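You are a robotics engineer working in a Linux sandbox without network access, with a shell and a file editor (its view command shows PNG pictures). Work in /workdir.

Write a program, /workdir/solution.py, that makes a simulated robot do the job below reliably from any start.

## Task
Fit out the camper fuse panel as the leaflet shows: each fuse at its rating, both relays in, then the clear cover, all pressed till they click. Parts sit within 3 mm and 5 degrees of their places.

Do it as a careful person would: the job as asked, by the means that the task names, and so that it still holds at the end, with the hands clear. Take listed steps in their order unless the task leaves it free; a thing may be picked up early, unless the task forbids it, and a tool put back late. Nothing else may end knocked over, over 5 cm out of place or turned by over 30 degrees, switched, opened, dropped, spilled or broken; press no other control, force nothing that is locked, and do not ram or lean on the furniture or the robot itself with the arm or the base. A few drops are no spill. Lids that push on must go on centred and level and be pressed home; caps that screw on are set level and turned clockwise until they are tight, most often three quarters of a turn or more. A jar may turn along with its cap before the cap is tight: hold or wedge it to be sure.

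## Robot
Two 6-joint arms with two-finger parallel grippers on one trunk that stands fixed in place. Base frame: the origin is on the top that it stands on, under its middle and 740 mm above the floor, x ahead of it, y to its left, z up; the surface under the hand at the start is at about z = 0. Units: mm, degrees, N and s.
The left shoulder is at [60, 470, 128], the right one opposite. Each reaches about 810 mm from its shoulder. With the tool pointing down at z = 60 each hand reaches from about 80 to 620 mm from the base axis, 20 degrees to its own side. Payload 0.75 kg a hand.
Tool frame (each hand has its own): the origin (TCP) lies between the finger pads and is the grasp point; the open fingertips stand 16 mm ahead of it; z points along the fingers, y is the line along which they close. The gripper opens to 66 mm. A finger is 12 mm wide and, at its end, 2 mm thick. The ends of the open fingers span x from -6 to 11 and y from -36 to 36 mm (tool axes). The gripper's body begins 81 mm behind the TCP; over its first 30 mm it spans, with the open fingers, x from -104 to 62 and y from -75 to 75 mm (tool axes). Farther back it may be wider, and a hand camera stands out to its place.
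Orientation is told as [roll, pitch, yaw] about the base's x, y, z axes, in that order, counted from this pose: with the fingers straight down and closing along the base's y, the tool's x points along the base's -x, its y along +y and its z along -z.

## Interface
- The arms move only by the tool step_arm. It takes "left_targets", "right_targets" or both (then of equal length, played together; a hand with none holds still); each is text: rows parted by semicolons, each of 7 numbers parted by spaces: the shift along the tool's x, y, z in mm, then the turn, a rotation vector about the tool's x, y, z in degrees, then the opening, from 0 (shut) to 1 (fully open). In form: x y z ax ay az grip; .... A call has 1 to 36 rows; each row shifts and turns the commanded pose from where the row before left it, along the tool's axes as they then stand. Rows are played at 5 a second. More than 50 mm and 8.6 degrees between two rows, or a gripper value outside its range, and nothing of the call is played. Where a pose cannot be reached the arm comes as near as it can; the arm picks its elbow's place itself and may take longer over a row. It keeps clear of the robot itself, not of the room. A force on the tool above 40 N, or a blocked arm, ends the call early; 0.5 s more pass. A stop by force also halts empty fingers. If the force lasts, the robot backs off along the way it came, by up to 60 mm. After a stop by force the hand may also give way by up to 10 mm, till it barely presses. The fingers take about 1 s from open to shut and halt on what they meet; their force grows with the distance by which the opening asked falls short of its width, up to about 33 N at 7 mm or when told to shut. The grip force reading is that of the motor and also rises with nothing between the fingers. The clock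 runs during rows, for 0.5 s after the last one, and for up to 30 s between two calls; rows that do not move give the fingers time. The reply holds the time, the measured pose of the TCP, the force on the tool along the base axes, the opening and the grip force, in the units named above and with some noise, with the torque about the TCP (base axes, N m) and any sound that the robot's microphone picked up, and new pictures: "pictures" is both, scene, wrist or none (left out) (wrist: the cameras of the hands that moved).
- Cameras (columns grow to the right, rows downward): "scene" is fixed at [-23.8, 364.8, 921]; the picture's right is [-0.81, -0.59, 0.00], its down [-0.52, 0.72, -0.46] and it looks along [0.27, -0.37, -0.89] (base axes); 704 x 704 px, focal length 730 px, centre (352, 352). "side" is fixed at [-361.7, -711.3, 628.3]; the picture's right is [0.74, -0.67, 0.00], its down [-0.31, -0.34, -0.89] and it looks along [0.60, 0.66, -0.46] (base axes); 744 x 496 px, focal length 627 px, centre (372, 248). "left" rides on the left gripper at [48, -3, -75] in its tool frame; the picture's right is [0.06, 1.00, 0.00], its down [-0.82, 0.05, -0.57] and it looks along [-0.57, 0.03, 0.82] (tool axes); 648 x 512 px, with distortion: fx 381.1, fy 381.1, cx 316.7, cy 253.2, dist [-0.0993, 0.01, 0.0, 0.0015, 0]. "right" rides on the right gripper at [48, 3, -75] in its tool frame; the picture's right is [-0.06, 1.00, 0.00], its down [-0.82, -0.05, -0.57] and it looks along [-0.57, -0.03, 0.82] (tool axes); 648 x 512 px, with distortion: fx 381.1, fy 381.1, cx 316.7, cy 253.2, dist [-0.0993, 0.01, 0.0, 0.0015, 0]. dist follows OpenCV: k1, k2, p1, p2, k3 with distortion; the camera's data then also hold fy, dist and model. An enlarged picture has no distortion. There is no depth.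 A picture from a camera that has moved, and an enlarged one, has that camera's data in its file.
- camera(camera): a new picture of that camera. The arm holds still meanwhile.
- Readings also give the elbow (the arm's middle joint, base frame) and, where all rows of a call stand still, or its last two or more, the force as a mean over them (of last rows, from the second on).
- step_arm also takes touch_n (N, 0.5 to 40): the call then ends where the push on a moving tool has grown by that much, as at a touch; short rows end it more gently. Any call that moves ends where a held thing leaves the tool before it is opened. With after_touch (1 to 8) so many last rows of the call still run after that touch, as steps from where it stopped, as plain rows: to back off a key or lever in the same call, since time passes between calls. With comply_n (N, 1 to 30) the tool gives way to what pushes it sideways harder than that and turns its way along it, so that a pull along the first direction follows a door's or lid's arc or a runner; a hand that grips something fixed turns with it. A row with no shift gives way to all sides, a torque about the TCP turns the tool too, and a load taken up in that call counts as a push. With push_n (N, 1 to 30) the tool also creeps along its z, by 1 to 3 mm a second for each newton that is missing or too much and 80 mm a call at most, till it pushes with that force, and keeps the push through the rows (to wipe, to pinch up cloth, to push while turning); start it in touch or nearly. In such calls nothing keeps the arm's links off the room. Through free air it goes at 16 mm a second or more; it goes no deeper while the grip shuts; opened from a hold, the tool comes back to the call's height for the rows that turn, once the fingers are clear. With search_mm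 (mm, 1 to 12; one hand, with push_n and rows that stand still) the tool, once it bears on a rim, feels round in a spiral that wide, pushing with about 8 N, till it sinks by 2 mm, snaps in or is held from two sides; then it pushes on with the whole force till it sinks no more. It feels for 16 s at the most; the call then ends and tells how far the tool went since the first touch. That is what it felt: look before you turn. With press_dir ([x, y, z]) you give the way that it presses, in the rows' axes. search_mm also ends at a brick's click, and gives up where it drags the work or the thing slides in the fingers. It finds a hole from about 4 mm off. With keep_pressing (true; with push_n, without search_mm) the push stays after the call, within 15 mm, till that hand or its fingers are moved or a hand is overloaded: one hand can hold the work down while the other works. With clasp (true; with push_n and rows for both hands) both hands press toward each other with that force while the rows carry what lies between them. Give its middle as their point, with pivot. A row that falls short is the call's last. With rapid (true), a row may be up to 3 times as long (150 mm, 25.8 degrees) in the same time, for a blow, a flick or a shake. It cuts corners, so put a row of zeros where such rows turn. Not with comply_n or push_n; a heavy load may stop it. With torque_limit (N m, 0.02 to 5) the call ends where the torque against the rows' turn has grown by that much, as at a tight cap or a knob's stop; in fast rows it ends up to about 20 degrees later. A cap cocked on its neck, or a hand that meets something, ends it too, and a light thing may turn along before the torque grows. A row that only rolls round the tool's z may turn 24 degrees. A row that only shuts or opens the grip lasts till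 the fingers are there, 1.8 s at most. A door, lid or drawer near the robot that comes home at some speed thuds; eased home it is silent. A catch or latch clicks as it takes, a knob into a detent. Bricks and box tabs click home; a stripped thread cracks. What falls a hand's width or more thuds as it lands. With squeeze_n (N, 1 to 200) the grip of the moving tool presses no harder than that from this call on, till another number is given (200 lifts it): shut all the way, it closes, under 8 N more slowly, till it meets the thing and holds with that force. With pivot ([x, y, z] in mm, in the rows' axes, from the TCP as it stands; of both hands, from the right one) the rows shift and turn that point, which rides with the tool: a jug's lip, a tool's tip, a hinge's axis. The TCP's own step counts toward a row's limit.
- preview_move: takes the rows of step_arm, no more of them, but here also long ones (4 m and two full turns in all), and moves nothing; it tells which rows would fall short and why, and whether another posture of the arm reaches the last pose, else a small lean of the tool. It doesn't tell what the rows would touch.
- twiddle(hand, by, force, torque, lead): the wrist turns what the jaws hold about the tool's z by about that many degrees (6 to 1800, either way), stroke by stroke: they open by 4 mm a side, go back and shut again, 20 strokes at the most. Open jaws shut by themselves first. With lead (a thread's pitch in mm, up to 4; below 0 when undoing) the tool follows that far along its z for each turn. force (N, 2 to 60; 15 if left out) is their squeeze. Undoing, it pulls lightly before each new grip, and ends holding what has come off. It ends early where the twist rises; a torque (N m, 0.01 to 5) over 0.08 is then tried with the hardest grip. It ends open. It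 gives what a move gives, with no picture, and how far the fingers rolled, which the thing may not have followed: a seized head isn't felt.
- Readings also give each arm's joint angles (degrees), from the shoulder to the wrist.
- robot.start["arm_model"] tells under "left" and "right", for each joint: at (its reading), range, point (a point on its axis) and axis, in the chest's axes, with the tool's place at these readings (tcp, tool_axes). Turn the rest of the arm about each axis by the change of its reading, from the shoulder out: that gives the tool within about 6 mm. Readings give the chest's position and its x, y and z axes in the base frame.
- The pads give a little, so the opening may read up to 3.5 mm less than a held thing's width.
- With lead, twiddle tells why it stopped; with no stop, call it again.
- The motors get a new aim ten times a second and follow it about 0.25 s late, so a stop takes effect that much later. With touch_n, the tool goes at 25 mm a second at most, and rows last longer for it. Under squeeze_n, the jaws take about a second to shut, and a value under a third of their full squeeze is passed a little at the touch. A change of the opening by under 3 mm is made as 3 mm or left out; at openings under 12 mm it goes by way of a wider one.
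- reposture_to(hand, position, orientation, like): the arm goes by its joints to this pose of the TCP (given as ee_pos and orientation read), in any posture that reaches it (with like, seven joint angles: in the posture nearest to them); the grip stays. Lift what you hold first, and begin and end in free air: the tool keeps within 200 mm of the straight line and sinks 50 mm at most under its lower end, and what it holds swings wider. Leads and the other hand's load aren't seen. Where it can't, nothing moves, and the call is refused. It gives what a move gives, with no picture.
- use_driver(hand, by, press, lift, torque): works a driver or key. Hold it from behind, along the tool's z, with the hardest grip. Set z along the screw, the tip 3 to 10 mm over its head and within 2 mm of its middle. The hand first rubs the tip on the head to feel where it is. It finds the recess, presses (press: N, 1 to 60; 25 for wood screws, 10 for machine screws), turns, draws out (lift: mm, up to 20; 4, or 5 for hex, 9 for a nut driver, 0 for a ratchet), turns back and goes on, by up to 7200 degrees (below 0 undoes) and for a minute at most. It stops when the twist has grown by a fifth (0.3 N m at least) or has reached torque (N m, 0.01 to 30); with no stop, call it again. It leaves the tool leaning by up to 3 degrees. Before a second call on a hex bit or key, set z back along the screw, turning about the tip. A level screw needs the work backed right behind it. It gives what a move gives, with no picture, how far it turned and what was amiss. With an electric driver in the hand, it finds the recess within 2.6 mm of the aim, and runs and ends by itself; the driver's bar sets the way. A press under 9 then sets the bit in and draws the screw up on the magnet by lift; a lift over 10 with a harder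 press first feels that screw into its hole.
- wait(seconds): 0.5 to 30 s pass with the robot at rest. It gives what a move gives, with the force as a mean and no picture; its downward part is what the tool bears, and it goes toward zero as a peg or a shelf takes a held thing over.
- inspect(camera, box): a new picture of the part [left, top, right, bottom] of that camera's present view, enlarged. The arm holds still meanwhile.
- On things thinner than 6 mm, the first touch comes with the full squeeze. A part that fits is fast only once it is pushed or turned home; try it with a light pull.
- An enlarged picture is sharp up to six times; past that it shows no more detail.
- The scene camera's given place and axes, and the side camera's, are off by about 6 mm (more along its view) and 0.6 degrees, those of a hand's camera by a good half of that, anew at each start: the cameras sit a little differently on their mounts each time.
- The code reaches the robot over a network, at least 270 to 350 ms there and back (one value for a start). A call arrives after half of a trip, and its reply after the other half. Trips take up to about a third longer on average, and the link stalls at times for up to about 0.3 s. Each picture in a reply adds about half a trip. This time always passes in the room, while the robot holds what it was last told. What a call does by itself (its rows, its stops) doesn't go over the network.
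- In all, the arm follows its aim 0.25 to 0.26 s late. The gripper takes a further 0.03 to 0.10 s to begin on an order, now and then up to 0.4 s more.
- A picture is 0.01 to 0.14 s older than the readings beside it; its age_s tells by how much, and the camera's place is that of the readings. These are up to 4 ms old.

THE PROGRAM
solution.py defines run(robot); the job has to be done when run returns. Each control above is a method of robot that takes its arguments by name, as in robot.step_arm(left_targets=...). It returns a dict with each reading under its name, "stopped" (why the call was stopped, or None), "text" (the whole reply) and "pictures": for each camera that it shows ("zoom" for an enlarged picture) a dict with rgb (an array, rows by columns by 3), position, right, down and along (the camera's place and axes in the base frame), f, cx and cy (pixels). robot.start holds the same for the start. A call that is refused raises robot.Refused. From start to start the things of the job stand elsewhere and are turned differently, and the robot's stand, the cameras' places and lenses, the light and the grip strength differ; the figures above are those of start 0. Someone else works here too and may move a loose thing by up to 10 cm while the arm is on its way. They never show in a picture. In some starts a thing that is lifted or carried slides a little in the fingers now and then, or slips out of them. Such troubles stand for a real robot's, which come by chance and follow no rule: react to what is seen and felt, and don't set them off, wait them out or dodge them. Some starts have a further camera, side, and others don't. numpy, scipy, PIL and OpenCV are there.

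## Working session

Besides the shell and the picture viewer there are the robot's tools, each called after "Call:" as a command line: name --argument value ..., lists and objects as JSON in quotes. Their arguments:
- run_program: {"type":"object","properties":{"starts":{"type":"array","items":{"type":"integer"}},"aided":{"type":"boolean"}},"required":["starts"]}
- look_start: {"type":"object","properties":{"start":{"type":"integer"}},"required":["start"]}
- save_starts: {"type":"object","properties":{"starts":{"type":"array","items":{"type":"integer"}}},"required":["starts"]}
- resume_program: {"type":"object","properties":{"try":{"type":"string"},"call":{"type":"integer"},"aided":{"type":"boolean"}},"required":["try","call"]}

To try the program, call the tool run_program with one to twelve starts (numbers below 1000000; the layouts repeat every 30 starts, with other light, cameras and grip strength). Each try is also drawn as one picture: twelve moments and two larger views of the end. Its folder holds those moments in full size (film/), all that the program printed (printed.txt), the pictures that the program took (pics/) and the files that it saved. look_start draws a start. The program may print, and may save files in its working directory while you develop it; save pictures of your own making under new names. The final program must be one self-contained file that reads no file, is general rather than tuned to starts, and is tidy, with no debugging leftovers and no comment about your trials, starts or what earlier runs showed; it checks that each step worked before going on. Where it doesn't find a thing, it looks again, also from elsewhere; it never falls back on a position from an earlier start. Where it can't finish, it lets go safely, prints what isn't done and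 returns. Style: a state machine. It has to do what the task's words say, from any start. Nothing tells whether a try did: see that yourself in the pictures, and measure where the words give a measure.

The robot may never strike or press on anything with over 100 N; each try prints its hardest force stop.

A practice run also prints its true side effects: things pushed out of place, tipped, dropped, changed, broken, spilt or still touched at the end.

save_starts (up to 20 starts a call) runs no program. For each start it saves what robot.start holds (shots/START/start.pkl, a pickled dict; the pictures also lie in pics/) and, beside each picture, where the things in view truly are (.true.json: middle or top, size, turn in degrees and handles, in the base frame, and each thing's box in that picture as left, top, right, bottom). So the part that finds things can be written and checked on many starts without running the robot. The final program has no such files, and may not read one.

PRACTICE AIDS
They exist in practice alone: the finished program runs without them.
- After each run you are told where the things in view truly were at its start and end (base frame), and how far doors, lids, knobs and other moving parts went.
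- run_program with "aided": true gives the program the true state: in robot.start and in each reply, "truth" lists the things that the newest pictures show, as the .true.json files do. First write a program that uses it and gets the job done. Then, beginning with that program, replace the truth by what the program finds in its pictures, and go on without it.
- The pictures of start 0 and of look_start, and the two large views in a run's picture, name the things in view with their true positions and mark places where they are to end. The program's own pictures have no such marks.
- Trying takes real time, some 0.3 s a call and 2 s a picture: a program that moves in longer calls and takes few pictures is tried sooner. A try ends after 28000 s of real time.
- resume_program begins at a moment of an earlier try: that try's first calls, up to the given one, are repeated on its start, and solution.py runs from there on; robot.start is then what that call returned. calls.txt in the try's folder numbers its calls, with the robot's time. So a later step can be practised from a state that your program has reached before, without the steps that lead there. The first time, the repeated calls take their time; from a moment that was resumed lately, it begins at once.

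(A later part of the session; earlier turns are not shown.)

```bash
cd /workdir; cat src/m_moves.py src/l_plan.py src/k_bench.py; cat dev.py; cat e.py; diff src_bak1/i_arm.py src/i_arm.py | head -120
```

```text
# ---------------------------------------------------------------------------
# Getting about
# ---------------------------------------------------------------------------
RELUCTANCE = [0.1, 2.0, 0.1, 0.5, 0.1, 0.1]  # to use a joint for fine moves
# Ways round obstacles: how far the hand rises, and how far it draws back to its shoulder.
DETOURS = [(0, 0), (30, 0), (65, 0), (65, 60), (120, 0), (120, 90), (190, 60), (150, 180), (230, 180)]


def joint_path(arm, stops, pace):
    """Joint readings, one for each row, that ease from each stop to the next."""
    path = []
    for a, b in zip(stops, stops[1:]):
        way = twist(inv(arm.linkage.pose(a)) @ arm.linkage.pose(b))
        rows = max(abs(b - a).max() / 4.5, norm(way[:3]) / 4.5, norm(way[3:]) / 24) / pace
        count = int(rows + 1.5 * min(rows, 1)) + 1
        path += [a + (b - a) * (1 - np.cos(np.pi * i / count)) / 2 for i in range(1, count + 1)]
    return path


def path_room(arm, path, blocks, points):
    """The least room to spare along a path; less is asked for near its ends."""
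    poses = [arm.true_pose(q) for q in path]
    room = []
    for q, pose in zip(path, poses):
        elbow, wrist = arm.linkage.chain(q)[1][2:4]
        forearm = np.linspace(elbow, wrist, 6)
        room.append(min(blocks.room_for(pose, points), blocks.gaps(forearm).min() - 35))
    places = np.array([pose[:3, 3] for pose in poses])
    wanted = np.min([np.full(len(path), 15.0)] + [
        room[end] - 1 + 0.25 * norm(places - places[end], axis=1) for end in (0, -1)], axis=0)
    return (room - wanted).min()


def travel(arm, target, blocks, load=None):
    """Takes the hand, and the points of its load, to a pose by a way that is clear."""
    points = hand_points(int(max(arm.width, arm.opening)))
    if load is not None:
        points = np.vstack([points, np.c_[load, np.zeros(len(load))]])
    first, last = arm.q, arm.joints_for(target, strict=False)
    best = (-np.inf, None)
    for rise, back in DETOURS:
        stops = [first]
        for pose in (arm.pose, target) if rise else ():
            inward = (arm.linkage.shoulder - pose[:3, 3]) * [1, 1, 0]
            via = shift(*(inward / norm(inward) * min(back, norm(inward) - 200) + rise * UP)) @ pose
            stops.append(arm.joints_for(via, strict=False, longest=592))
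        if any(q[4] < 5 for q in stops[1:]):
            continue
        path = joint_path(arm, stops + [last], 1.0 if load is None else 0.75)
        room = path_room(arm, [first] + path, blocks, points)
        if room > best[0]:
            best = (room, path)
        if room >= 0:
            break
    if arm.follow(best[1], hold=2)["stopped"] or norm((arm.pose - target)[:3, 3]) > 20:
        raise Halted


def aimed(arm, point, distance, yaw, tilt):
    """The tool pose from which the hand's camera sees a point clear of the fingers."""
    tool = tool_pose((0, 0, 0), yaw, tilt)
    camera = tool @ arm.camera
    ray = camera[:3, :3] @ (0, -0.36, 1)
    return shift(*(point - camera[:3, 3] - ray / norm(ray) * distance)) @ tool


def nearest_pose(arms, active, poses_for, blocks, opening, room):
    """Of some tool poses, the arm and pose that are easiest to get to; None if there are none."""
    best = (np.inf, None)
    for arm in arms:
        for tool in poses_for(arm):
            cost = awkwardness(arm, tool)
            if cost < best[0]:
                cost += abs(arm.joints_for(tool) - arm.q).max() / 150 if arm is active else 1.5
                if cost < best[0] and blocks.room_for(tool, hand_points(opening)) > room:
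                    best = (cost, (arm, tool))
    return best[1]


class Descent:
    """Brings a point of the tool straight down onto its place.

    The joints stick and slip, so the command is only ever shifted by what is still missing.
    """

    def __init__(self, arm, target, point):
        self.arm, self.target, self.point = arm, target, point

    @property
    def offset(self):
        return apply(self.arm.pose, self.point) - apply(self.target, self.point)

    @property
    def height(self):
        return self.offset[2]

    def nudge(self, way, turn):
        """Shifts the command so as to move the point this way and turn the tool by this much."""
        arm = self.arm
        tool, places, axes = arm.linkage.chain(arm.q)
        levers = np.cross(axes, apply(tool, self.point) - places)
        motion = np.vstack([np.radians(levers.T), 0.5 * axes.T, np.diag(RELUCTANCE)])
        turns = np.linalg.lstsq(motion, np.r_[way, 0.5 * turn, np.zeros(6)], rcond=None)[0]
        if arm.send([arm.linkage.pose(arm.angles(arm.command) + turns)], 1)["stopped"]:
            raise Halted

    def touch(self, lowest=0.6):
        """Lowers the point till it is at this height over its place, or something stops it."""
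        arm = self.arm
        for height in (22, 12) if self.height < 22 else (12,):
            if arm.move(shift(z=height) @ self.target, 5)["stopped"]:
                raise Halted
        unloaded, unspent = arm.force[2], 0.0
        for _ in range(16):
            before = self.offset
            if before[2] < lowest or unspent > 7 or (unspent > 2 and arm.force[2] > max(unloaded, 2) + 8):
                break
            step = 2.5 if before[2] > 6 else 1.5
            self.nudge(np.r_[-0.7 * before[:2], -step], 0.3 * rotvec(self.target @ inv(arm.pose)))
            sunk = before[2] - self.height
            unspent = max(0.0, unspent + step - 2 * sunk)

# ---------------------------------------------------------------------------
# Choosing an arm and a grip, and a place to set a part down if one grip can't do
# ---------------------------------------------------------------------------
STEEPEST = 56.0
STAND_OFF = 35.0
PROUD = 5.0
GOOD_ENOUGH = 4.0
TOPPLE = 12.0
SLACK = 3.0  # allowed for a part that is set down a little off its place


class Grip:
    """`hold` is the part's pose in the tool's axes."""

    def __init__(self, hold, width, cost=0.0, spare=14):
        self.hold, self.width, self.cost = hold, width, cost
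        self.opening = int(width + spare)

    def tool(self, pose):
        return pose @ inv(self.hold)


@functools.lru_cache(maxsize=None)
def grips_for(shape, up):
    """The grips on a shape that rests with `up`, in its own axes, pointing up."""
    up = np.array(up) / norm(up)
    lowest = (shape.points @ up).min()
    tips = np.array([(x, 0, 16) for x in FINGER_SECTIONS[0][1:3]])
    angles = (0, 10, 20) if shape is COVER else (0, 10, 20, 28, 35, 45, 55, 70, 90, 135, 145, 180)
    found = []
    for axis, angle, flip in itertools.product((0, 1), {*angles, *(-a for a in angles)}, (1, -1)):
        closing = flip * np.eye(3)[axis]
        ahead = rot(angle * np.eye(3)[axis]) @ -UP
        width = shape.size[axis]
        if (width > FULL_OPENING - 10 or abs(closing @ up) > 0.5
                or -ahead @ up < np.cos(np.radians(STEEPEST))):
            continue
        turn = np.c_[np.cross(closing, ahead), closing, ahead]
        for along in (0, -30, 30) if shape is COVER else (0,):
            pad = np.array([0, along, shape.high[2] - {FUSE: 8, RELAY: 12, COVER: 13}[shape]])
            tool = frame(turn, pad) @ shift(*-PAD)
            raised = max(0.0, lowest + 0.8 - (apply(tool, tips) @ up).min())
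            cost = abs(along) / 40 + (3 if width < 15 else 0) + (0.3 if axis else 0)
            tool = shift(*(raised * up)) @ tool
            found.append(Grip(inv(tool), width, cost))
            if -ahead @ up > 0.99:
                found.append(Grip(inv(tool), width, cost + 1, spare=7))
            if -ahead @ up > 0.99 and shape is RELAY:
                found += [Grip(inv(tool @ shift(z=-15)), width, cost + 2 + 1 / spare, spare)
                          for spare in (7, 12)]
    return found


def lean_of(tool):
    return np.degrees(np.arccos(np.clip(-tool[2, 2], -1, 1)))


def awkwardness(arm, tool, slack=0):
    """How badly a tool pose suits an arm; infinite if it is out of reach, or within `slack` of it."""
    q = arm.joints_for(tool, margin=7 + slack, longest=592 - 2 * slack)
    if q is None or q[4] < 14 + slack:
        return np.inf
    return ramp(q[2], 50, 30) + ramp(q[4], 35, 14) + (lean_of(tool) / 40) ** 2


def strain(arm, tool, opening, blocks, slack):
    """The cost of working at a tool pose, with the ways to it from above and from behind."""
    if lean_of(tool) > STEEPEST + 1:
        return np.inf
    cost = awkwardness(arm, tool, slack)
    if cost < np.inf:
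        cost = max(cost, awkwardness(arm, shift(z=STAND_OFF) @ tool, slack),
                   awkwardness(arm, tool @ shift(z=-STAND_OFF), slack))
    if cost < np.inf:
        room = min(blocks.room_for(tool @ shift(z=-back), hand_points(opening)) for back in (0, 12))
        cost += 0 if room > 0 else 3 - 2 * room if room > 0.7 * slack - 2.5 else np.inf
    return cost


class Plan:
    """Which arm takes a part how, and the pose to which it brings it."""

    def __init__(self, cost=np.inf, arm=None, grip=None, target=None):
        self.cost, self.arm, self.grip, self.target = cost, arm, grip, target
        self.final = False


class Planner:
    def __init__(self, bench, arms, active, part):
        self.bench, self.arms, self.active, self.part = bench, arms, active, part
        self.shape = part.shape
        self.blocks = bench.blocks(without=part)
        self.goals = [shift(z=PROUD) @ bench.panel @ part.seat @ twin for twin in self.shape.twins]
        self.endings = {}

    def grips(self, pose):
        return grips_for(self.shape, tuple(pose[2, :3].round(1)))

    def strain(self, arm, grip, pose, slack=0):
        return strain(arm, grip.tool(pose), grip.opening, self.blocks, slack)

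    def ending(self, arm, grip):
        if (arm, grip) not in self.endings:
            self.endings[arm, grip] = min(((self.strain(arm, grip, goal), goal) for goal in self.goals),
                                          key=lambda item: item[0])
        return self.endings[arm, grip]

    def direct(self, pose, slack=0):
        """The best way from this pose into the panel with one grip."""
        best = Plan()
        for arm, grip in itertools.product(self.arms, self.grips(pose)):
            cost, goal = self.ending(arm, grip)
            cost += grip.cost + (0 if arm is self.active else 0.4)
            if cost < best.cost:
                cost += self.strain(arm, grip, pose, slack)
                if cost < best.cost:
                    best = Plan(cost, arm, grip, goal)
        best.final = True
        return best

    def prospect(self, pose):
        """The cost of going on from this pose: into the panel, or else toward standing it up."""
        if self.shape is FUSE and pose[2, 2] > 0.9:
            return TOPPLE
        cost = self.direct(pose, SLACK).cost
        if cost == np.inf and self.shape is RELAY and abs(pose[2, 2]) < 0.5:
            cost = 6 + min([self.strain(arm, grip, pose, SLACK) for arm in self.arms
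                            for grip in self.grips(pose) if grip.hold[2, 2] < -0.5], default=np.inf)
        return cost

    def stations(self):
        """For each of some bare places, nearest first, the poses in which the part could rest."""
        shape, here = self.shape, self.shape.centre(self.part.pose)
        turns = [(0, 0, 0), (90, 0, 0), (-90, 0, 0), (0, 90, 0), (0, -90, 0)]
        rests = [frame(turn) for turn in turns[:{COVER: 1, FUSE: 3, RELAY: 5}[shape]]]
        ring = np.array([turn_z(yaw)[:, 0] * r for yaw in range(0, 360, 30) for r in (0, 32)])
        places = [np.array([x, y, 0.0]) for x in range(140, 480, 40) for y in range(-480, 340, 40)]
        for place in sorted(places, key=lambda place: norm(place - here)):
            if self.bench.is_bare(place + ring) and self.blocks.gaps(place + ring + 15 * UP).min() > 12:
                poses = [shape.placed(flat(0, 0, yaw) @ rest, place)
                         for rest in rests for yaw in range(0, 360, 30)]
                yield [shift(z=-apply(pose, shape.all_points)[:, 2].min()) @ pose for pose in poses]

    def by_station(self, picks, best):
        """Improves on a plan by setting the part down on the way, with one of these picks."""
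        for tried, station in enumerate(self.stations()):
            if not picks or tried > 40 or (tried > 6 and best.cost < picks[0][0] + GOOD_ENOUGH + 1):
                break
            for rest in station:
                usable = [pick for pick in picks if lean_of(pick[2].tool(rest)) < STEEPEST]
                onward = 1.5 + self.prospect(rest) if usable else np.inf
                for cost, arm, grip in usable:
                    if cost + onward < best.cost:
                        cost += onward + self.strain(arm, grip, shift(z=2) @ rest)
                        if cost < best.cost:
                            best = Plan(cost, arm, grip, rest)
        return best if best.cost < np.inf else None

    def plan(self):
        pose = self.part.pose
        best = self.direct(pose)
        if best.cost < GOOD_ENOUGH:
            return best
        picks = [(self.strain(arm, grip, pose) + grip.cost, arm, grip)
                 for arm in self.arms for grip in self.grips(pose)]
        picks.sort(key=lambda pick: pick[0])
        return self.by_station([pick for pick in picks if pick[0] < np.inf], best)

# ---------------------------------------------------------------------------
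# What is known of the bench
# ---------------------------------------------------------------------------
class Bench:
    def __init__(self, arms):
        self.panel = self.leaflet = self.wood = None
        self.holders = []
        self.parts = parts_in_order()
        self.spare = Part("spare fuse", "purple", FUSE, None)
        self.robot_blocks = [(np.eye(4), (-48, -48, 0), (48, 48, 75)),
                             (np.eye(4), (-25, -25, 0), (25, 25, 1000))]
        self.robot_blocks += [(shift(*arm.linkage.shoulder[:2]), (-110, -105, 0), (105, 105, 25))
                              for arm in arms]

    def blocks(self, without=None):
        found = [(np.eye(4), (-2000, -2000, -200), (2000, 2000, 0))] + self.robot_blocks
        if self.panel is not None:
            found += [(self.panel, low, high) for low, high in PANEL_BOXES]
        if self.leaflet is not None:
            found += [(self.leaflet @ LEAFLET_SLOPE, (-4, -218, 0), (10, 218, 302)),
                      (self.leaflet, (110, -218, 0), (200, 218, 215))]
        found += [(pose, shape.low, shape.high) for shape, pose in self.holders]
        for part in self.parts + [self.spare]:
            if part is without or part.pose is None:
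                continue
            shape = part.shape
            if part.rough and shape is not COVER:
                half = 11 if shape is FUSE else 20
                found.append((flat(*part.pose[:2, 3], 0), (-half, -half, 0), (half, half, 44)))
            else:
                found.append((part.pose, shape.all_points.min(axis=0), shape.high))
        return Blocks(found)
< truncated lines 324-338 >
...umns = np.rint((points[:, :2] - [MAP_X[0], MAP_Y[0]]) / CELL).astype(int).T
        inside = (rows >= 0) & (rows < len(MAP_X)) & (columns >= 0) & (columns < len(MAP_Y))
        return inside.all() and self.wood[rows, columns].min() > 0

    def seat_for(self, part, pose, panel=None):
        """Of a part's seated poses, the one that is turned most like this pose."""
        seat = (self.panel if panel is None else panel) @ part.seat
        return max((seat @ twin for twin in part.shape.twins),
                   key=lambda other: np.trace((inv(other) @ pose)[:3, :3]))

    def in_socket(self, part, pose):
        error = twist(inv(self.seat_for(part, pose)) @ pose)
        return norm(error[:3]) < 12 and norm(error[3:5]) < 5.5 and -4 < error[5] < part.shape.travel - 3

    def hide_fitted(self, view):
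        for part in self.parts:
            if part.fitted:
                view.hide(part.pose, part.shape.points, 4)
        return view

    def find_leaflet(self, views):
        score, pose = spot_area(bench_map(views, "white", 0), np.array([0, -212]),
                                np.array([30, 212]), range(-42, 43, 3))
        if score > 0.25:
            self.leaflet = pose

    def read(self, views):
        """Finds where the loose things are in pictures that together show the bench."""
        for view in views:
            for pose, low, high in self.robot_blocks[:1] + self.robot_blocks[2:]:
                view.hide(pose, corners(low, high), 3)
            view.hide(self.panel, LABEL, 4)
            self.hide_fitted(view)
        self.find_leaflet(views)
        for view in views:
            if self.leaflet is not None:
                view.hide(self.leaflet, LEAFLET_POINTS, 8)
        self.wood = blur(bench_map(views, "wood", 0), 2)
        self.find_holders(views)
        self.find_loose_parts(views)

    def find_holders(self, views):
        brown = bench_map(views, "brown", 18)
        cells = np.stack(np.meshgrid(MAP_X, MAP_Y, [10.0], indexing="ij"), -1).reshape(-1, 3)
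        self.holders = []
        for shape in (FUSE_HOLDER, RELAY_HOLDER):
            score, pose = spot_area(brown, shape.low[:2], shape.high[:2], range(0, 180, 3))
            if score > 0.3:
                self.holders.append((shape, pose))
                covered = Blocks([(pose, shape.low, shape.high)]).gaps(cells) < 5
                brown[covered.reshape(brown.shape)] = -1

    def find_loose_parts(self, views):
        cover = self.parts[-1]
        if not cover.fitted:
            score, pose = spot_area(bench_map(views, "clear", 20), COVER.low[:2], COVER.high[:2],
                                    range(0, 180, 3))
            cover.pose, cover.rough = pose if score > 0.25 else None, True
        loose = [part for part in self.parts[:-1] + [self.spare] if not part.fitted]
        for colour in dict.fromkeys(part.colour for part in loose):
            alike = [part for part in loose if part.colour == colour]
            if colour == "grey":
                views = [view.without(cover.pose, COVER.points) for view in views]
            places = spot_patches(views, colour, *((12, 18) if colour == "grey" else (8, 30)))
            places = [place for _, place in sorted(places, key=lambda item: -self.odds(*item))]
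            for part in alike:
                part.rough = True
                part.pose = part.shape.placed(np.eye(4), places.pop(0)) if places else None
            for part in alike:
                part.other_places = places[:3]

    def odds(self, score, place):
        """A loose part is likely on a holder, and unlikely on the panel or far from it."""
        score *= {0: 1, HOLDER_Z: 2}.get(self.support(place), 0.3)
        return score / (1 + (norm(place[:2] - self.panel[:2, 3]) / 330) ** 6)


# ======== development only ========
import pickle,os,sys,types,time,glob,json
np.set_printoptions(suppress=True,precision=2,linewidth=200)
_m=types.ModuleType('sol'); sys.modules['sol']=_m
for _n,_c in list(globals().items()):
    if isinstance(_c,type) and _n in('View','Arm','Linkage','Bench','Part','Grip','Plan','Job','Blocks','Descent','Shape'): _c.__module__='sol'; setattr(_m,_n,_c)
SHAPES=dict(FUSE=FUSE,RELAY=RELAY,COVER=COVER,FUSE_HOLDER=FUSE_HOLDER,RELAY_HOLDER=RELAY_HOLDER)
class Spy:
    def __init__(s,r,n=0): s.r,s.n,s.start,s.Refused,s.t,s.truth=r,n,r.start,r.Refused,0,{}
    def __getattr__(s,k):
        f=getattr(s.r,k)
        def g(**kw):
            s.n+=1
            try: x=f(**kw)
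            except s.Refused as e: print('   !!REFUSED',k,e); raise
            s.t=x.get('t',s.t)
            for t in x.get('truth',[]) or []: s.truth.setdefault(t['name'],[]).append((s.n,t))
            ex=[l for l in x['text'].split('\n') if l and not l.startswith(('t:','left_','right_','left j','right j','chest','pict','stops so far')) ]
            if ex and k in('step_arm','reposture_to'): print('   !!',s.n,k[:4],[e.replace('the commanded pose is now the measured one','').replace('since the first touch','')[:100] for e in ex])
            return x
        return g
class Pk(pickle.Pickler):
    def persistent_id(s,o):
        if isinstance(o,Spy): return 'robot'
        if isinstance(o,Shape): return [k for k,v in SHAPES.items() if v is o][0]
    def reducer_override(s,o):
        if isinstance(o,View):
            d=dict(o.__dict__); d['rgb']=cv2.imencode('.png',o.rgb.astype(np.uint8))[1]; d['grey']=None; d['hidden']=np.packbits(o.hidden)
            return _mkview,(),d,None,None,_setview
        return NotImplemented
def _mkview(): return View.__new__(View)
def _setview(v,d):
    v.__dict__.update(d); v.rgb=cv2.imdecode(d['rgb'],1).astype(np.float32); v.grey=v.rgb.mean(2); v.hidden=np.unpackbits(d['hidden'])[:v.grey.size].reshape(v.grey.shape)
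for _f in(_mkview,_setview): _f.__module__='sol'; setattr(_m,_f.__name__,_f)
def save(o,f):
    with open(f,'wb') as h: Pk(h).dump(o)
def load(f,robot=None):
    class U(pickle.Unpickler):
        def persistent_load(s,k): return robot if k=='robot' else SHAPES[k]
    return U(open(f,'rb')).load()
def light(a):
    b=copy.copy(a); b.optics=None; b.sightings=[]; b.reply={k:v for k,v in a.reply.items() if k not in('pictures','truth')}; return b
SPY=None
def watch(name,fmt):
    f=globals()[name]
    def g(*a,**k):
        r=f(*a,**k); print('    ',name,fmt(r,*a,**k)); return r
    globals()[name]=g
def install(robot):
    global SPY
    SPY=robot; os.makedirs('st',exist_ok=True)
    step=Job.step
    def mystep(s,state):
        for a in s.arms: a.reply={k:v for k,v in a.reply.items() if k not in('pictures','truth')}
        save((s,state),f'st/{SPY.n:04d}_{state}.pkl')
        print(f'[{SPY.n}] t={SPY.t:.0f} {state} {s.part.name if s.part else ""} {s.arm.side if s.arm else ""}',flush=True)
        t0=time.process_time()
        try: r=getattr(s,state)()
        except (Halted,Dropped,s.robot.Refused) as e:
            import traceback; print('   EXC',type(e).__name__,[f'{x.name}:{x.lineno}' for x in traceback.extract_tb(e.__traceback__)][1:],s.arm.pose[:3,3],s.arm.width)
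            class J: 
                robot=s.robot
            def boom(): raise e
            setattr(s,state,boom)
            try: r=step(s,state)
            finally: delattr(s,state)
        if state=='plan' and s.plan_made:
            p=s.plan_made; sg=lambda T:int(round(lean_of(T)*np.sign(-T[2,0]+1e-6)))
            print('     plan',p.arm.side,sg(p.grip.tool(s.part.pose)),'>',sg(p.grip.tool(p.target)),'open',p.grip.opening,'cost %.1f'%p.cost,'final' if p.final else ('station',p.target[:3,3],p.target[2,:3]),'cpu %.1f'%(time.process_time()-t0))
        if state=='calibrate' and s.bench.panel is not None:
            print('     panel',twist(s.bench.panel))
            for a in s.arms: print('     ',a.side,len(a.sightings),a.offsets,a.mount,a.mount_prior[1][3]<1,'resid',np.array([twist(inv(s.bench.panel)@a.true_pose(q)@a.camera@seen) for q,seen,w in a.sightings]).std(0))
        if state=='read':
            b=s.bench; print('     leaflet',None if b.leaflet is None else twist(b.leaflet@shift(96.5))[2:5],'holders',[twist(p)[2:5] for _,p in b.holders],[(p.colour,None if p.pose is None else p.pose[:2,3].round(),len(p.other_places)) for p in b.parts if not p.fitted])
        return r
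    Job.step=mystep
    look=Arm.look
    def mylook(s,*a,**k):
        v=look(s,*a,**k); v.n=SPY.n; w=copy.copy(v); w.arm=light(s); save(w,f'st/v{SPY.n:04d}.pkl'); return v
    Arm.look=mylook
    watch('find_part',lambda r,v,*a:f'v{v.n} q={r[1]:.2f} {a[1].centre(r[0])} up {r[0][2,:3]} moved {a[1].centre(r[0])-a[2]}')
    watch('find_cover',lambda r,v,g,*a:f'v{v.n} q={r[1]:.2f} {twist(r[0])} moved {twist(inv(g)@r[0])}')
    watch('find_again',lambda r,v,c,sh,p:f'v{SPY.n} q={LASTQ[0]:.2f} fill={LASTQ[1]:.2f} '+('None' if r is None else str(twist(inv(p)@r))))
    watch('find_held',lambda r,v,c,sh,p:f'v{SPY.n} q={LASTQ[0]:.2f} w={v.width} '+('None' if r is None else str(twist(inv(p)@r))))
    tp=track_panel
    def mytp(v,g,reach,sigma):
        r=tp(v,g,reach,sigma)
        if reach<10: print('     panel here',f'v{v.n}',None if r is None else (len(r[1]),twist(inv(g)@r[0])))
        return r
    globals()['track_panel']=mytp
    touch,push=Descent.touch,Arm.push
    def mytouch(s,*a):
        n=SPY.n; LASTQ[2]=s; touch(s,*a); print('     touch',SPY.n-n,s.offset,'F',s.arm.force,'rot',rotvec(s.arm.pose@inv(s.target)))
    def mypush(s,f,*a):
        r=push(s,f,*a); tool,places,axes=s.linkage.chain(s.q)
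        print(f'       {"F" if f>7 else "f"}{f} {LASTQ[2].offset} {s.force} tau',-(np.cross(axes,tool[:3,3]-places)@s.force/1000+axes@s.reply[s.side+"_moment"])); return r
    Descent.touch,Arm.push=mytouch,mypush
LASTQ=[0,0,None]
_fp,_mt=Finder.fit,Finder.match
def _myfit(*a,**k):
    r=_fp(*a,**k); LASTQ[0]=r[1]; return r
def _mymatch(*a,**k):
    r=_mt(*a,**k); LASTQ[1]=r[1]; return r
Finder.fit,Finder.match=_myfit,_mymatch
def resume(robot,run,n,state=None):
    f=sorted(glob.glob(f'/workdir/runs/{run}/st/{n:04d}_{state or "*"}.pkl'),key=os.path.getmtime)[0]
    spy=Spy(robot,n); install(spy); job,state=load(f,spy)
    for a in job.arms: a.__dict__.setdefault('clicks',0); a.__dict__.setdefault('adrift',False)
    job.__dict__.setdefault('stale',True)
    job.__dict__.setdefault('clicks_before',0)
    return job,state
def run(robot):
    spy=Spy(robot); install(spy); Job(spy).run()
def run(robot):
    job,state=resume(robot,'024_start15',203,'press'); job.visits['press']=1
    def mypush(arm,force,*a):
        if force==12:
            rng=np.random.default_rng(0); D=[]
            for f in (12,20,26,30):
                r=arm.send([],8,push_n=f,comply_n=1.5); print('   pn',f,LASTQ[2].offset,arm.force,r['left_moment'],'rot',rotvec(arm.pose@inv(LASTQ[2].target)),r['t'])
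                if job.clicks()>job.clicks_before: break
            arm.adrift=True; aim=arm.command
            arm.send([shift(z=0.7*i)@aim for i in range(1,9)],touch_n=.5); arm.command=frame(aim[:3,:3],arm.reply['left_ee_pos'])
        return {'stopped':True}
    Arm.push=mypush
    print(job.step('press'))
    arm=job.arm; rng=np.random.default_rng(0); D=[]; c=arm.q+(arm.lag[1]+arm.lag[-1])/2; print(arm.lag)
    for i in range(30):
        arm.send([arm.linkage.pose(c+rng.uniform(-1,1,6)*[.3,.8,.5,.4,.6,.5])],2)
        D.append((arm.q,arm.angles(arm.command),arm.force,arm.reply['left_moment']))
    save((D,arm.linkage),'d.pkl')
5a6,7
> PAD = np.array([4.9, 0.0, 8.0])
> FINGERTIP = np.array([4.9, 0.0, 16.0])
37a40,41
>         self.clicks = 0
>         self.adrift = False
141a146,147
>             sounds = " ".join(line for line in self.reply["text"].splitlines() if "heard:" in line)
>             self.clicks += sounds.count("snap") + sounds.count("click") - sounds.count("pop")
147c153
<     def follow(self, path, hold=1, **options):
---
>     def follow(self, path, hold=1, learn=True):
158,159c164
<         self.send(poses, hold, **options)
<         if not self.reply["stopped"] and not options.keys() & {"touch_n", "push_n"}:
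---
>         if not self.send(poses, hold)["stopped"] and learn:
164c169,170
<                 self.lag[sense] += np.where(slid, 0.7, 1.0 * stuck) * (lag - self.lag[sense])
---
>                 change = np.where(slid, 0.6, 1.0 * stuck) * (lag - self.lag[sense])
>                 self.lag[sense] += np.clip(change, -0.7, 0.7)
175,176c181,182
<     def move(self, target, step=12.0, **options):
<         return self.follow(self.line(target, step), **options)
---
>     def move(self, target, step=12.0, learn=True):
>         return self.follow(self.line(target, step), learn=learn)
184,193c190,216
<     def relax(self):
<         """Takes all push out of the command, so that the hand stays put when it lets go."""
<         self.send([self.linkage.pose(self.q + (self.lag[1] + self.lag[-1]) / 2)], 1)
< 
<     def bear_down(self, pose, point, lead, force):
<         """Commands the joints as far beyond a pose as gives this downward force at a point."""
<         q = self.joints_for(pose, strict=False)
<         tool, places, axes = self.linkage.chain(q)
<         torques = np.cross(axes, apply(tool, point) - places) @ (-force * UP) / 1000
<         return self.send([self.linkage.pose(q + lead + torques / STIFFNESS)], 2)
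---
>     def push(self, force, point=PAD, aside=(0, 0, 0)):
>         """Shifts the command till the motors do nothing but push down at a point of the tool."""
>         tool, places, axes = self.linkage.chain(self.q)
>         present = (np.cross(axes, tool[:3, 3] - places) @ self.force / 1000
>                    + axes @ self.reply[self.side + "_moment"])
>         wanted = np.cross(axes, apply(tool, point) - places) @ (force * UP - aside) / 1000
>         turns = (present - wanted) / STIFFNESS
>         return self.send([self.linkage.pose(self.angles(self.command) + turns)], 2)
> 
>     def seek(self, reach, force):
>         """Feels round in a spiral for a socket under the tool, and pushes into it."""
>         down = [float(value) for value in self.command[:3, :3].T @ -UP]
>         if not self.send([], 3, push_n=force, search_mm=reach, press_dir=down)["stopped"]:
>             # The search has shifted the robot's aim by an unknown way; a touch stop draws it in.
>             aim = self.command
>             self.send([shift(z=0.7 * i) @ aim for i in range(1, 9)], touch_n=0.5)
>             self.command = frame(aim[:3, :3], self.reply[self.side + "_ee_pos"])
>             self.adrift = True
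> 
>     def anchor(self):
>         """Sets the robot's aim to the one kept here, if they may differ. For free air only."""
>         if self.adrift:
>             self.adrift = False
>             angles = Rotation.from_matrix(self.command[:3, :3] @ TOOL_DOWN).as_euler("xyz", degrees=True)
>             self.reply = self.robot.reposture_to(
>                 hand=self.side, position=self.command[:3, 3].tolist(), orientation=angles.tolist(),
>                 like=list(self.reply[self.side + "_joint angles"]))
```

```bash
cd /workdir; cat src/g_find.py src/f_parts.py src/h_kin.py src/j_room.py; cat sm.py
```

```text
# ---------------------------------------------------------------------------
# Finding things: roughly on a map of the bench, then closely in one picture
# ---------------------------------------------------------------------------
CELL = 2.5
FIXED = 1e-3
MAP_X, MAP_Y = np.arange(-20, 690, CELL), np.arange(-740, 480, CELL)


def bench_map(views, colour, z):
    """For each cell of the level z, the evidence for a colour: from -1 to 1, and 0 if unseen."""
    total = count = 0.0
    for view in views:
        like, shown = view.plan(likeness(view, colour), np.eye(4), MAP_X, MAP_Y, z)
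        steepness = view.pose[2, 3] / np.hypot(view.pose[2, 3], np.hypot(
            MAP_X[:, None] - view.pose[0, 3], MAP_Y - view.pose[1, 3]))
        weight = shown * (steepness > 0.45) * steepness ** 2
        total, count = total + weight * (2 * like - 1), count + weight
    return (total / np.maximum(count, 0.15)).astype(np.float32)


def spot_area(evidence, low, high, yaws, rim=8.0):
    """The level pose at which a rectangle is best filled and its rim clear, and how well."""
    steps = np.arange(-int((max(norm(low), norm(high)) + rim) / CELL), 1) * CELL
    grid = np.stack(np.meshgrid(*[np.r_[steps, -steps[-2::-1]]] * 2, indexing="ij"), -1)
    best = (-1.0, None)
    for yaw in yaws:
        local = grid @ turn_z(yaw)[:2, :2]
        beyond = np.maximum(low - local, local - high).max(axis=2)
        inside = ramp(beyond, CELL / 2, -CELL / 2).astype(np.float32)
        template = 2 * inside - (beyond < rim)
        score = cv2.filter2D(evidence, -1, template, borderType=cv2.BORDER_CONSTANT)
        r, c = np.unravel_index(score.argmax(), score.shape)
        if score[r, c] / abs(template).sum() > best[0]:
            best = (score[r, c] / abs(template).sum(), flat(MAP_X[r], MAP_Y[c], yaw))
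    return best


def spot_patches(views, colour, radius, z):
    """Places of lone patches of a colour, the clearest first, each with its score."""
    found = []
    core, outer = (disc(r / CELL).astype(np.float32) for r in (radius, radius + 26))
    gap = disc((radius + 18) / CELL)
    outer -= np.pad(gap, (len(outer) - len(gap)) // 2)
    for view in views:
        like = np.maximum(bench_map([view], colour, z), 0)
        like = cv2.morphologyEx(like, cv2.MORPH_CLOSE, disc(2))
        score = cv2.filter2D(like, -1, core / core.sum()) - cv2.filter2D(like, -1, outer / outer.sum())
        score = blur(score, 1.5)
        for r, c in np.argwhere((score == cv2.dilate(score, gap)) & (score > 0.12)):
            place = np.array([MAP_X[r], MAP_Y[c], z])
            sight = view.pose[:3, 3] - place
            found.append((score[r, c] * (sight[2] / norm(sight)) ** 2, place))
    places = []
    for score, place in sorted(found, key=lambda item: -item[0]):
        if all(norm(place - other) > 28 for _, other in places):
            places.append((score, place))
    return places


def colour_finder(view, colour, shape, pose):
    """Goes by a part's colour, less its faint glow on other things, lettering filled in."""
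    like = likeness(view, colour)
    if shape is FUSE and (like > 0.9).any():
        _, saturation, value = tones(view)
        chroma = saturation * value
        usual = np.percentile(chroma[like > 0.9], 80)
        like *= ramp(chroma, 0.18 * usual, 0.5 * usual)
    pixels_per_mm = view.focal[0] / norm(shape.centre(pose) - view.pose[:3, 3])
    gap = 5 if shape is COVER else 1 + 1.2 * pixels_per_mm
    return AreaFinder(view, cv2.morphologyEx(like, cv2.MORPH_CLOSE, disc(gap)), shape)


def close_finder(view, colour, shape, pose):
    return EdgeFinder(view, shape, pose) if shape is RELAY else colour_finder(view, colour, shape, pose)


def right_way_up(view, colour, shape, pose):
    """Of the poses with the same outline, the one that the pins and the mark agree with."""
    value = tones(view)[2]
    body = stencil(view.size, [view.pixels(pose, shape.points)])
    if shape is RELAY:
        glare = np.percentile(value[body > 0], 70)
        metal = np.maximum(likeness(view, "yellow"), ramp(value, glare + 25, glare + 45)
                           * (1 - likeness(view, "wood")))
    else:
        metal = 1 - sum(likeness(view, name) for name in ("wood", "brown", colour))
    evidence = (2 * metal - 1) * (view.hidden == 0)

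    def agreement(guess):
        eye = (inv(guess) @ view.pose)[:3, 3]
        pins = stencil(view.size, [view.pixels(guess, corners(*pin)) for pin in shape.pins])
        score = evidence[(pins > 0) & ((body == 0) | (eye[2] < 0))].sum()
        if guess[2, 2] > 0.9:
            score = max(score, 0.0)
        if shape.mark is not None and eye[2] > shape.high[2]:
            middle = shape.mark.mean(axis=0)
            dark, light = (np.median(sample(value, view.pixels(guess, middle + spread * (
                shape.mark - middle)))) for spread in (0.4, -1.1))
            area = cv2.contourArea(view.pixels(guess, shape.mark).astype(np.float32))
            score += 3 * area * (2 * ramp(dark / (light + 1), 0.8, 0.5) - 1)
        return score

    guesses = [shape.placed(pose @ turn, shape.centre(pose)) for turn in shape.look_alikes()]
    return max((guess for guess in guesses if shape is RELAY or guess[2, 2] > -0.7), key=agreement)


def freedom(pose, axis, turn_about, turn_across, shift_along, shift_across):
    """How far a fit may move a pose about and along each of its own axes, given one axis."""
    along = abs(np.asarray(axis, float) @ pose[:3, :3]) > 0.7
    return np.r_[np.where(along, turn_about, turn_across), np.where(along, shift_along, shift_across)]


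def level(shape, pose):
    """The nearest pose in which the body rests on one of its faces."""
    up = pose[2, :3]
    face = pose[:3, :3] @ (np.sign(up) * (abs(up) == abs(up).max()))
    axis = np.cross(face, (0, 0, 1))
    turn = rot(axis / max(norm(axis), 1e-9) * np.degrees(np.arccos(min(face[2], 1.0))))
    return shape.placed(turn @ pose[:3, :3], shape.centre(pose))


def at_height(view, shape, pose, foot):
    """The pose slid along the line of sight till the body's foot is at this height."""
    sight = shape.centre(pose) - view.pose[:3, 3]
    return shift(*(sight * (foot - shape.foot(pose)) / sight[2])) @ pose


def find_part(view, colour, shape, centre, reach, support):
    """A resting part's pose from a picture of its place, and how well it fits.

    `support` gives the height of what lies under a point.
    """
    rests = [np.eye(4), frame((90, 0, 0))] + [frame((0, 90, 0))] * (shape is FUSE)
    turns = [[flat(0, 0, yaw) @ rest for yaw in range(0, 180, 6)] for rest in rests]
    pose = shape.placed(np.eye(4), centre)
    pose, fill = colour_finder(view, colour, shape, pose).match(
        [shape.placed(turn, centre) for turn in turns[0][::2] + turns[1][::2]], reach)
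    if fill < 0.1:
        return pose, 0.0
    finder = close_finder(view, colour, shape, pose)
    guesses = []
    for group, foot in itertools.product(turns, (0, shape.pin_length, HOLDER_Z, DECK_Z, DECK_Z + 6)):
        poses = [at_height(view, shape, shape.placed(turn, shape.centre(pose)), foot) for turn in group]
        guess, fill = finder.match(poses, 10)
        ground = support(shape.centre(guess))
        if foot == ground or (group is turns[0] and (0 < foot - ground <= shape.pin_length
                                                     or (foot, ground) == (HOLDER_Z, 0))):
            guesses.append((fill, foot, guess))
    found = []
    for fill, foot, guess in sorted(guesses, key=lambda item: -item[0])[:3]:
        guess, _ = finder.fit(guess, freedom(guess, UP, 8, FIXED, 1, 8), finder.reaches[:2] * 2)
        guess = at_height(view, shape, right_way_up(view, colour, shape, guess), foot)
        guess, quality = finder.fit(guess, freedom(guess, UP, 5, FIXED, 0.3, 5))
        found.append(((fill + quality) / 2, quality, at_height(view, shape, guess, foot)))
    score, quality, pose = max(found, key=lambda item: item[0], default=(0.0, 0.0, pose))
    if quality < 0.5:
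        leaning, ground = pose, support(shape.centre(pose))
        for reaches in ((4, 3, 2.5, 1.5), (1.5, 0.8, 0.5, 0.4)):
            leaning = at_height(view, shape, leaning, np.clip(shape.foot(leaning), ground, ground + 9))
            leaning, other = finder.fit(leaning, (12, 12, 12, 1, 1, 1), reaches)
        if other > max(0.65, quality + 0.3) and abs(leaning[2, :3]).max() < 0.99:
            return leaning, other
    return pose, score


def find_cover(view, guess, reach):
    """The pose of the cover where it stands on the bench, and how well it fits."""
    finder = colour_finder(view, "clear", COVER, guess)
    pose = finder.match([guess @ flat(0, 0, yaw) for yaw in range(-20, 21, 2)], reach)[0]
    pose = at_height(view, COVER, pose, 0.0)
    pose, quality = finder.fit(pose, freedom(pose, UP, 5, FIXED, 1, 8), (7, 4, 2.5, 1.5, 1))
    inside = (stencil(view.size, [view.pixels(pose, COVER.points)]) > 0) & (view.hidden == 0)
    return pose, (quality + 2 * finder.image[inside].sum() / (inside.sum() + 1) - 1) / 2


def find_again(view, colour, shape, pose):
    """A part's pose from the hand that is about to take it; None if it isn't there."""
    if shape is COVER:
        pose, quality = find_cover(view, pose, 12)
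        return pose if quality > 0.35 else None
    finder = close_finder(view, colour, shape, pose)
    best, least = None, 0.85
    for yaw in (0, -5, 5, -10, 10):
        guess, fill = finder.match([shape.placed(flat(0, 0, yaw) @ pose, shape.centre(pose))], 12)
        guess, quality = finder.fit(guess, freedom(guess, UP, 4, FIXED, 2, 4))
        if fill + quality > least:
            best, least = guess, fill + quality + 0.03
    return best


def centred(shape, hold):
    """A part's pose in the tool's axes once the fingers have squared and centred it."""
    axis = hold[:3, abs(hold[1, :3]).argmax()]
    turn = rot(np.degrees(np.cross(axis, (0, np.sign(axis[1]), 0)))) @ hold[:3, :3]
    return shape.placed(turn, shape.centre(hold) * [1, 0, 1])


def find_held(view, colour, shape, hold):
    """A held part's pose in the tool's axes, from where it was before; None if it isn't seen."""
    view.hidden[:] = 0
    pose, closing = view.tool @ hold, view.tool[:3, 1]
    finder = close_finder(view, colour, shape, pose)
    sigma = freedom(pose, closing, 6, 0.6, 0.7, 4)
    best, quality = finder.fit(finder.match([pose], 3)[0] if shape is RELAY else pose, sigma)
    if quality < 0.7:
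        poses = [shape.placed(frame(angle * closing) @ pose, shape.centre(pose) + near * view.pose[:3, 2])
                 for near in (0, -5, 5, 10) for angle in (0, -8, 8, -16, 16, -26, 26, -38, 38)]
        other = finder.fit(finder.match(poses, 12)[0], sigma, [1.6 * r for r in finder.reaches[:2]])[0]
        other, better = finder.fit(other, sigma)
        if better > quality + 0.12:
            best, quality = other, better
    return inv(view.tool) @ best if quality > 0.35 else None

# ---------------------------------------------------------------------------
# The things on the bench
# ---------------------------------------------------------------------------
FUSE = Shape([((-14, -3.72, 0), (14, 3.72, 20), 0.5), ((-14.5, -4.45, 18.8), (14.5, 4.45, 21.4), 1.0)],
             [((x - 4, -0.4, -12.7), (x + 4, 0.4, 0)) for x in (-8.35, 8.35)])
RELAY = Shape([((-14, -14, 0), (14, 14, 25), 1.6)],
              [((x - a, y - b, -11), (x + a, y + b, 0)) for x, y, kind in RELAY_PINS
               for a, b in [(3.15, 0.4) if kind == 1 else (0.4, 3.15)]],
              mark=np.array([(0.45, -5.9, 25), (0.45, 5.9, 25), (9.5, 0, 25)]))
COVER = Shape([((-23.2, -126.2, 0), (23.2, 126.2, 40), 1.0)])
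HOLDER_Z = 20.0
FUSE_HOLDER = Shape([((-30, -125, 0), (30, 125, HOLDER_Z), 0.0)])
RELAY_HOLDER = Shape([((-30, -65, 0), (30, 65, HOLDER_Z), 0.0)])
# The leaflet stands as a tent; its origin is the middle of its front foot.
LEAFLET_POINTS = np.array([(x, y, z) for y in (-212, 212) for x, z in ((0, 0), (193, 0), (133, 265))])
LEAFLET_SLOPE = frame((0, 26.6, 0))
PANEL_BOXES = [((-42, -131, 0), (28, 131, LABEL_Z)), ((-20, -123, 0), (20, 123, DECK_Z)),
               ((28, -30, 0), (42, 112, 15)), ((-13, -152, 0), (13, 152, 8))]


class Part:
    """Something to be fitted; `seat` is its pose in the panel's axes when it is home."""

    def __init__(self, name, colour, shape, seat):
        self.name, self.colour, self.shape, self.seat = name, colour, shape, seat
        self.pose = None
        self.rough = True
        self.fitted = False
        self.other_places = []


def parts_in_order():
    """The leaflet's steps: 30, 50, 20, 60 and 40 A along the row, the relays, the cover."""
    ratings = [(30, "green"), (50, "red"), (20, "yellow"), (60, "blue"), (40, "orange")]
    fuses = [Part(f"{amps} A fuse", colour, FUSE, shift(0, y, DECK_Z))
             for (amps, colour), y in zip(ratings, FUSE_Y)]
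    relays = [Part(f"{nth} relay", "grey", RELAY, shift(0, y, DECK_Z))
              for nth, y in zip(("first", "second"), RELAY_Y)]
    return fuses + relays + [Part("cover", "clear", COVER, shift(z=LABEL_Z))]

# ---------------------------------------------------------------------------
# The arm's geometry
# ---------------------------------------------------------------------------
def turn_y(angle):
    c, s = np.cos(np.radians(angle)), np.sin(np.radians(angle))
    return np.array([[c, 0, s], [0, 1, 0], [-s, 0, c]])


def turn_z(angle):
    c, s = np.cos(np.radians(angle)), np.sin(np.radians(angle))
    return np.array([[c, -s, 0], [s, c, 0], [0, 0, 1]])


class Linkage:
    """Six joints: waist, shoulder, elbow, and a wrist whose three axes meet."""

    def __init__(self, model, chest):
        moving = [i for i, (low, high) in enumerate(model["range"]) if high > low]
        self.moving = moving
        self.limits = np.array(model["range"])[moving]
        points = np.array(model["point"])[moving] + chest
        self.sense = np.sign(model["axis"][0][2])
        self.shoulder = points[1]
        self.upper, self.fore = norm(points[2] - points[1]), norm(points[4] - points[2])
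        self.hand = norm(model["tcp"] + np.array(chest) - points[4])
        rise = np.degrees(np.arccos((points[2] - points[1])[2] / self.upper))
        waist = np.radians(self.sense * model["at"][0])
        ahead = (points[2] - points[1])[:2] @ [np.cos(waist), np.sin(waist)]
        self.crook = np.copysign(rise, ahead) - model["at"][1]

    def chain(self, q):
        """The tool's pose, and each joint's place and axis."""
        waist = turn_z(self.sense * q[0])
        fore = waist @ turn_y(q[1] + q[2])
        rolled = fore @ turn_z(self.sense * q[3])
        tool = rolled @ turn_y(q[4]) @ turn_z(self.sense * q[5])
        elbow = self.shoulder + (waist @ turn_y(q[1] + self.crook))[:, 2] * self.upper
        wrist = elbow + fore[:, 2] * self.fore
        places = np.array([self.shoulder, self.shoulder, elbow, wrist, wrist, wrist])
        axes = np.array([self.sense * waist[:, 2], waist[:, 1], waist[:, 1],
                         self.sense * fore[:, 2], rolled[:, 1], self.sense * tool[:, 2]])
        return frame(tool, wrist + tool[:, 2] * self.hand), places, axes

    def pose(self, q):
        return self.chain(q)[0]

    def joints(self, pose, margin=0.0, longest=None, strict=True):
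        """The joint angles for a tool pose, elbow up; None where it is out of reach."""
        x, y, z = pose[:3, 3] - pose[:3, 2] * self.hand - self.shoulder
        span = np.sqrt(x * x + y * y + z * z)
        if strict and not 150 < span < (longest or 598.0):
            return None
        waist = np.degrees(np.arctan2(y, x))
        lean = np.degrees(np.arctan2(np.hypot(x, y), z))
        a, b = self.upper, self.fore
        span = min(span, a + b - 3 if longest is None else longest)
        upper = lean - np.degrees(np.arccos((a * a + span * span - b * b) / (2 * a * span)))
        fore = lean + np.degrees(np.arccos((b * b + span * span - a * a) / (2 * b * span)))
        rest = (turn_z(waist) @ turn_y(fore)).T @ pose[:3, :3]
        roll, pitch, spin = np.degrees([np.arctan2(rest[1, 2], rest[0, 2]),
                                        np.arccos(np.clip(rest[2, 2], -1, 1)),
                                        np.arctan2(rest[2, 1], -rest[2, 0])])
        q = np.array([self.sense * waist, upper - self.crook, fore - upper + self.crook,
                      self.sense * roll, pitch, self.sense * spin])
        within = (q > self.limits[:, 0] + margin).all() and (q < self.limits[:, 1] - margin).all()
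        return q if within or not strict else None


def read_pose(reply, side):
    turn = Rotation.from_euler("xyz", reply[side + "_orientation"], degrees=True).as_matrix()
    return frame(turn @ TOOL_DOWN, reply[side + "_ee_pos"])


def tool_pose(point, yaw, tilt=0.0):
    """The tool pointing down at this yaw; a tilt above 0 lowers the hand camera's side."""
    return frame(turn_z(yaw) @ TOOL_DOWN @ turn_y(-tilt), point)


# ---------------------------------------------------------------------------
# Keeping clear: the hand as points, and what stands in the room as blocks
# ---------------------------------------------------------------------------
# Sections of a finger: z, its x from and to, its thickness, and the room it is given.
FINGER_SECTIONS = [(16, -3, 11.5, 2, 0), (10, -6, 12, 4.7, 0), (2, -8, 13, 8.2, 0.5),
                   (-8, -11, 14, 12.5, 1), (-20, -16, 16, 18, 2), (-35, -22, 18, 24, 3),
                   (-52, -28, 22, 32, 4), (-68, -35, 22, 40, 5)]


@functools.lru_cache(maxsize=None)
def hand_points(opening):
    """Points on the hand in the tool's axes, each with the room it needs as a fourth number."""
    fingers = [(x, side * (opening / 2 + y), z, room)
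               for z, back, front, thickness, room in FINGER_SECTIONS for side in (-1, 1)
               for x in np.linspace(back, front, 3) for y in (0, thickness)]
    body = np.vstack([surface_points((-104, -75, -111), (62, 75, -81), 31),
                      surface_points((-104, -35, -160), (62, 35, -130), 60),
                      surface_points((-35, -35, -235), (35, 35, -190), 80)])
    return np.vstack([fingers, np.c_[body, np.full(len(body), 7.0)]])


class Blocks:
    """Obstacles, each given by a pose and its low and high corner."""

    def __init__(self, blocks):
        poses, low, high = (np.array(column, float) for column in zip(*blocks))
        self.turns = poses[:, :3, :3]
        self.middles = poses[:, :3, 3] + np.einsum("nij,nj->ni", self.turns, (low + high) / 2)
        self.halves = (high - low) / 2

    def gaps(self, points):
        """Each point's distance from the nearest block; below 0 inside one."""
        beyond = abs((points - self.middles[:, None]) @ self.turns) - self.halves[:, None]
        return (norm(np.maximum(beyond, 0), axis=2) + np.minimum(beyond.max(axis=2), 0)).min(0)

    def room_for(self, pose, points):
        return (self.gaps(apply(pose, points[:, :3])) - points[:, 3]).min()
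import sys,re
for r in sys.argv[1:]:
    print('==',r); out=[]; line=''
    for l in open(f'runs/{r}/printed.txt'):
        l=l.rstrip()
        m=re.match(r'\[(\d+)\] t=(\d+) (\w+) (.*?) ?(left|right)?$',l)
        if m:
            if m[3]=='next_part': out.append(line); line=''; continue
            if not line: line=f'{m[4]} t={m[2]}:'
            if m[3] not in('plan','carry','read'): line+=f' {m[3][:3].upper()}{m[1]}'
        elif 'find_part' in l or 'find_cover' in l: line+=' q'+re.search(r'q=(\S+)',l)[1][1:]
        elif 'find_again' in l and 'None' in l: line+=' !again'
        elif 'find_held' in l:
            v=re.search(r'\[(.*)\]',l)
            if not v: line+=' !held'
            else:
                v=[float(x) for x in v[1].split()]; a=max(map(abs,v[:3])); b=max(map(abs,v[3:]))
                if a>4 or b>2.5: line+=f' slip({a:.0f}d,{b:.0f}mm)'
        elif l.strip().startswith('plan '): w=l.split(); line+=f' {w[1][0]}{w[2]}>{w[4]}/{w[8]}'+('' if 'final' in l else 'S')
        elif 'SEEK' in l: v=[float(x) for x in re.findall(r'-?\d+\.\d*',l)]; line+=f' seek({v[6]:.1f},{v[7]:.1f},z{v[5]:.1f})'
        elif 'PRESS' in l: w=l.split(); line+=f' h{float(w[2]):.1f}/{F}'
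        elif re.match(r'\s+F\d',l): F=l.split()[0]
        elif 'EXC' in l or 'REFUSED' in l or 'Not done' in l or 'Error' in l: line+=' <<'+l.strip()[:90]+'>>'
        elif '!!' in l:
            for k,t in(('snap','snap'),('pop','POP'),('thud','THUD'),('passed its limit','STOP'),('blocked','BLOCK'),('left the','LOST'),('repo','repo'),('as much as','t/o')):
                if k in l.replace('stopped','') : line+=' '+t
    out.append(line); print('\n'.join(out))
```

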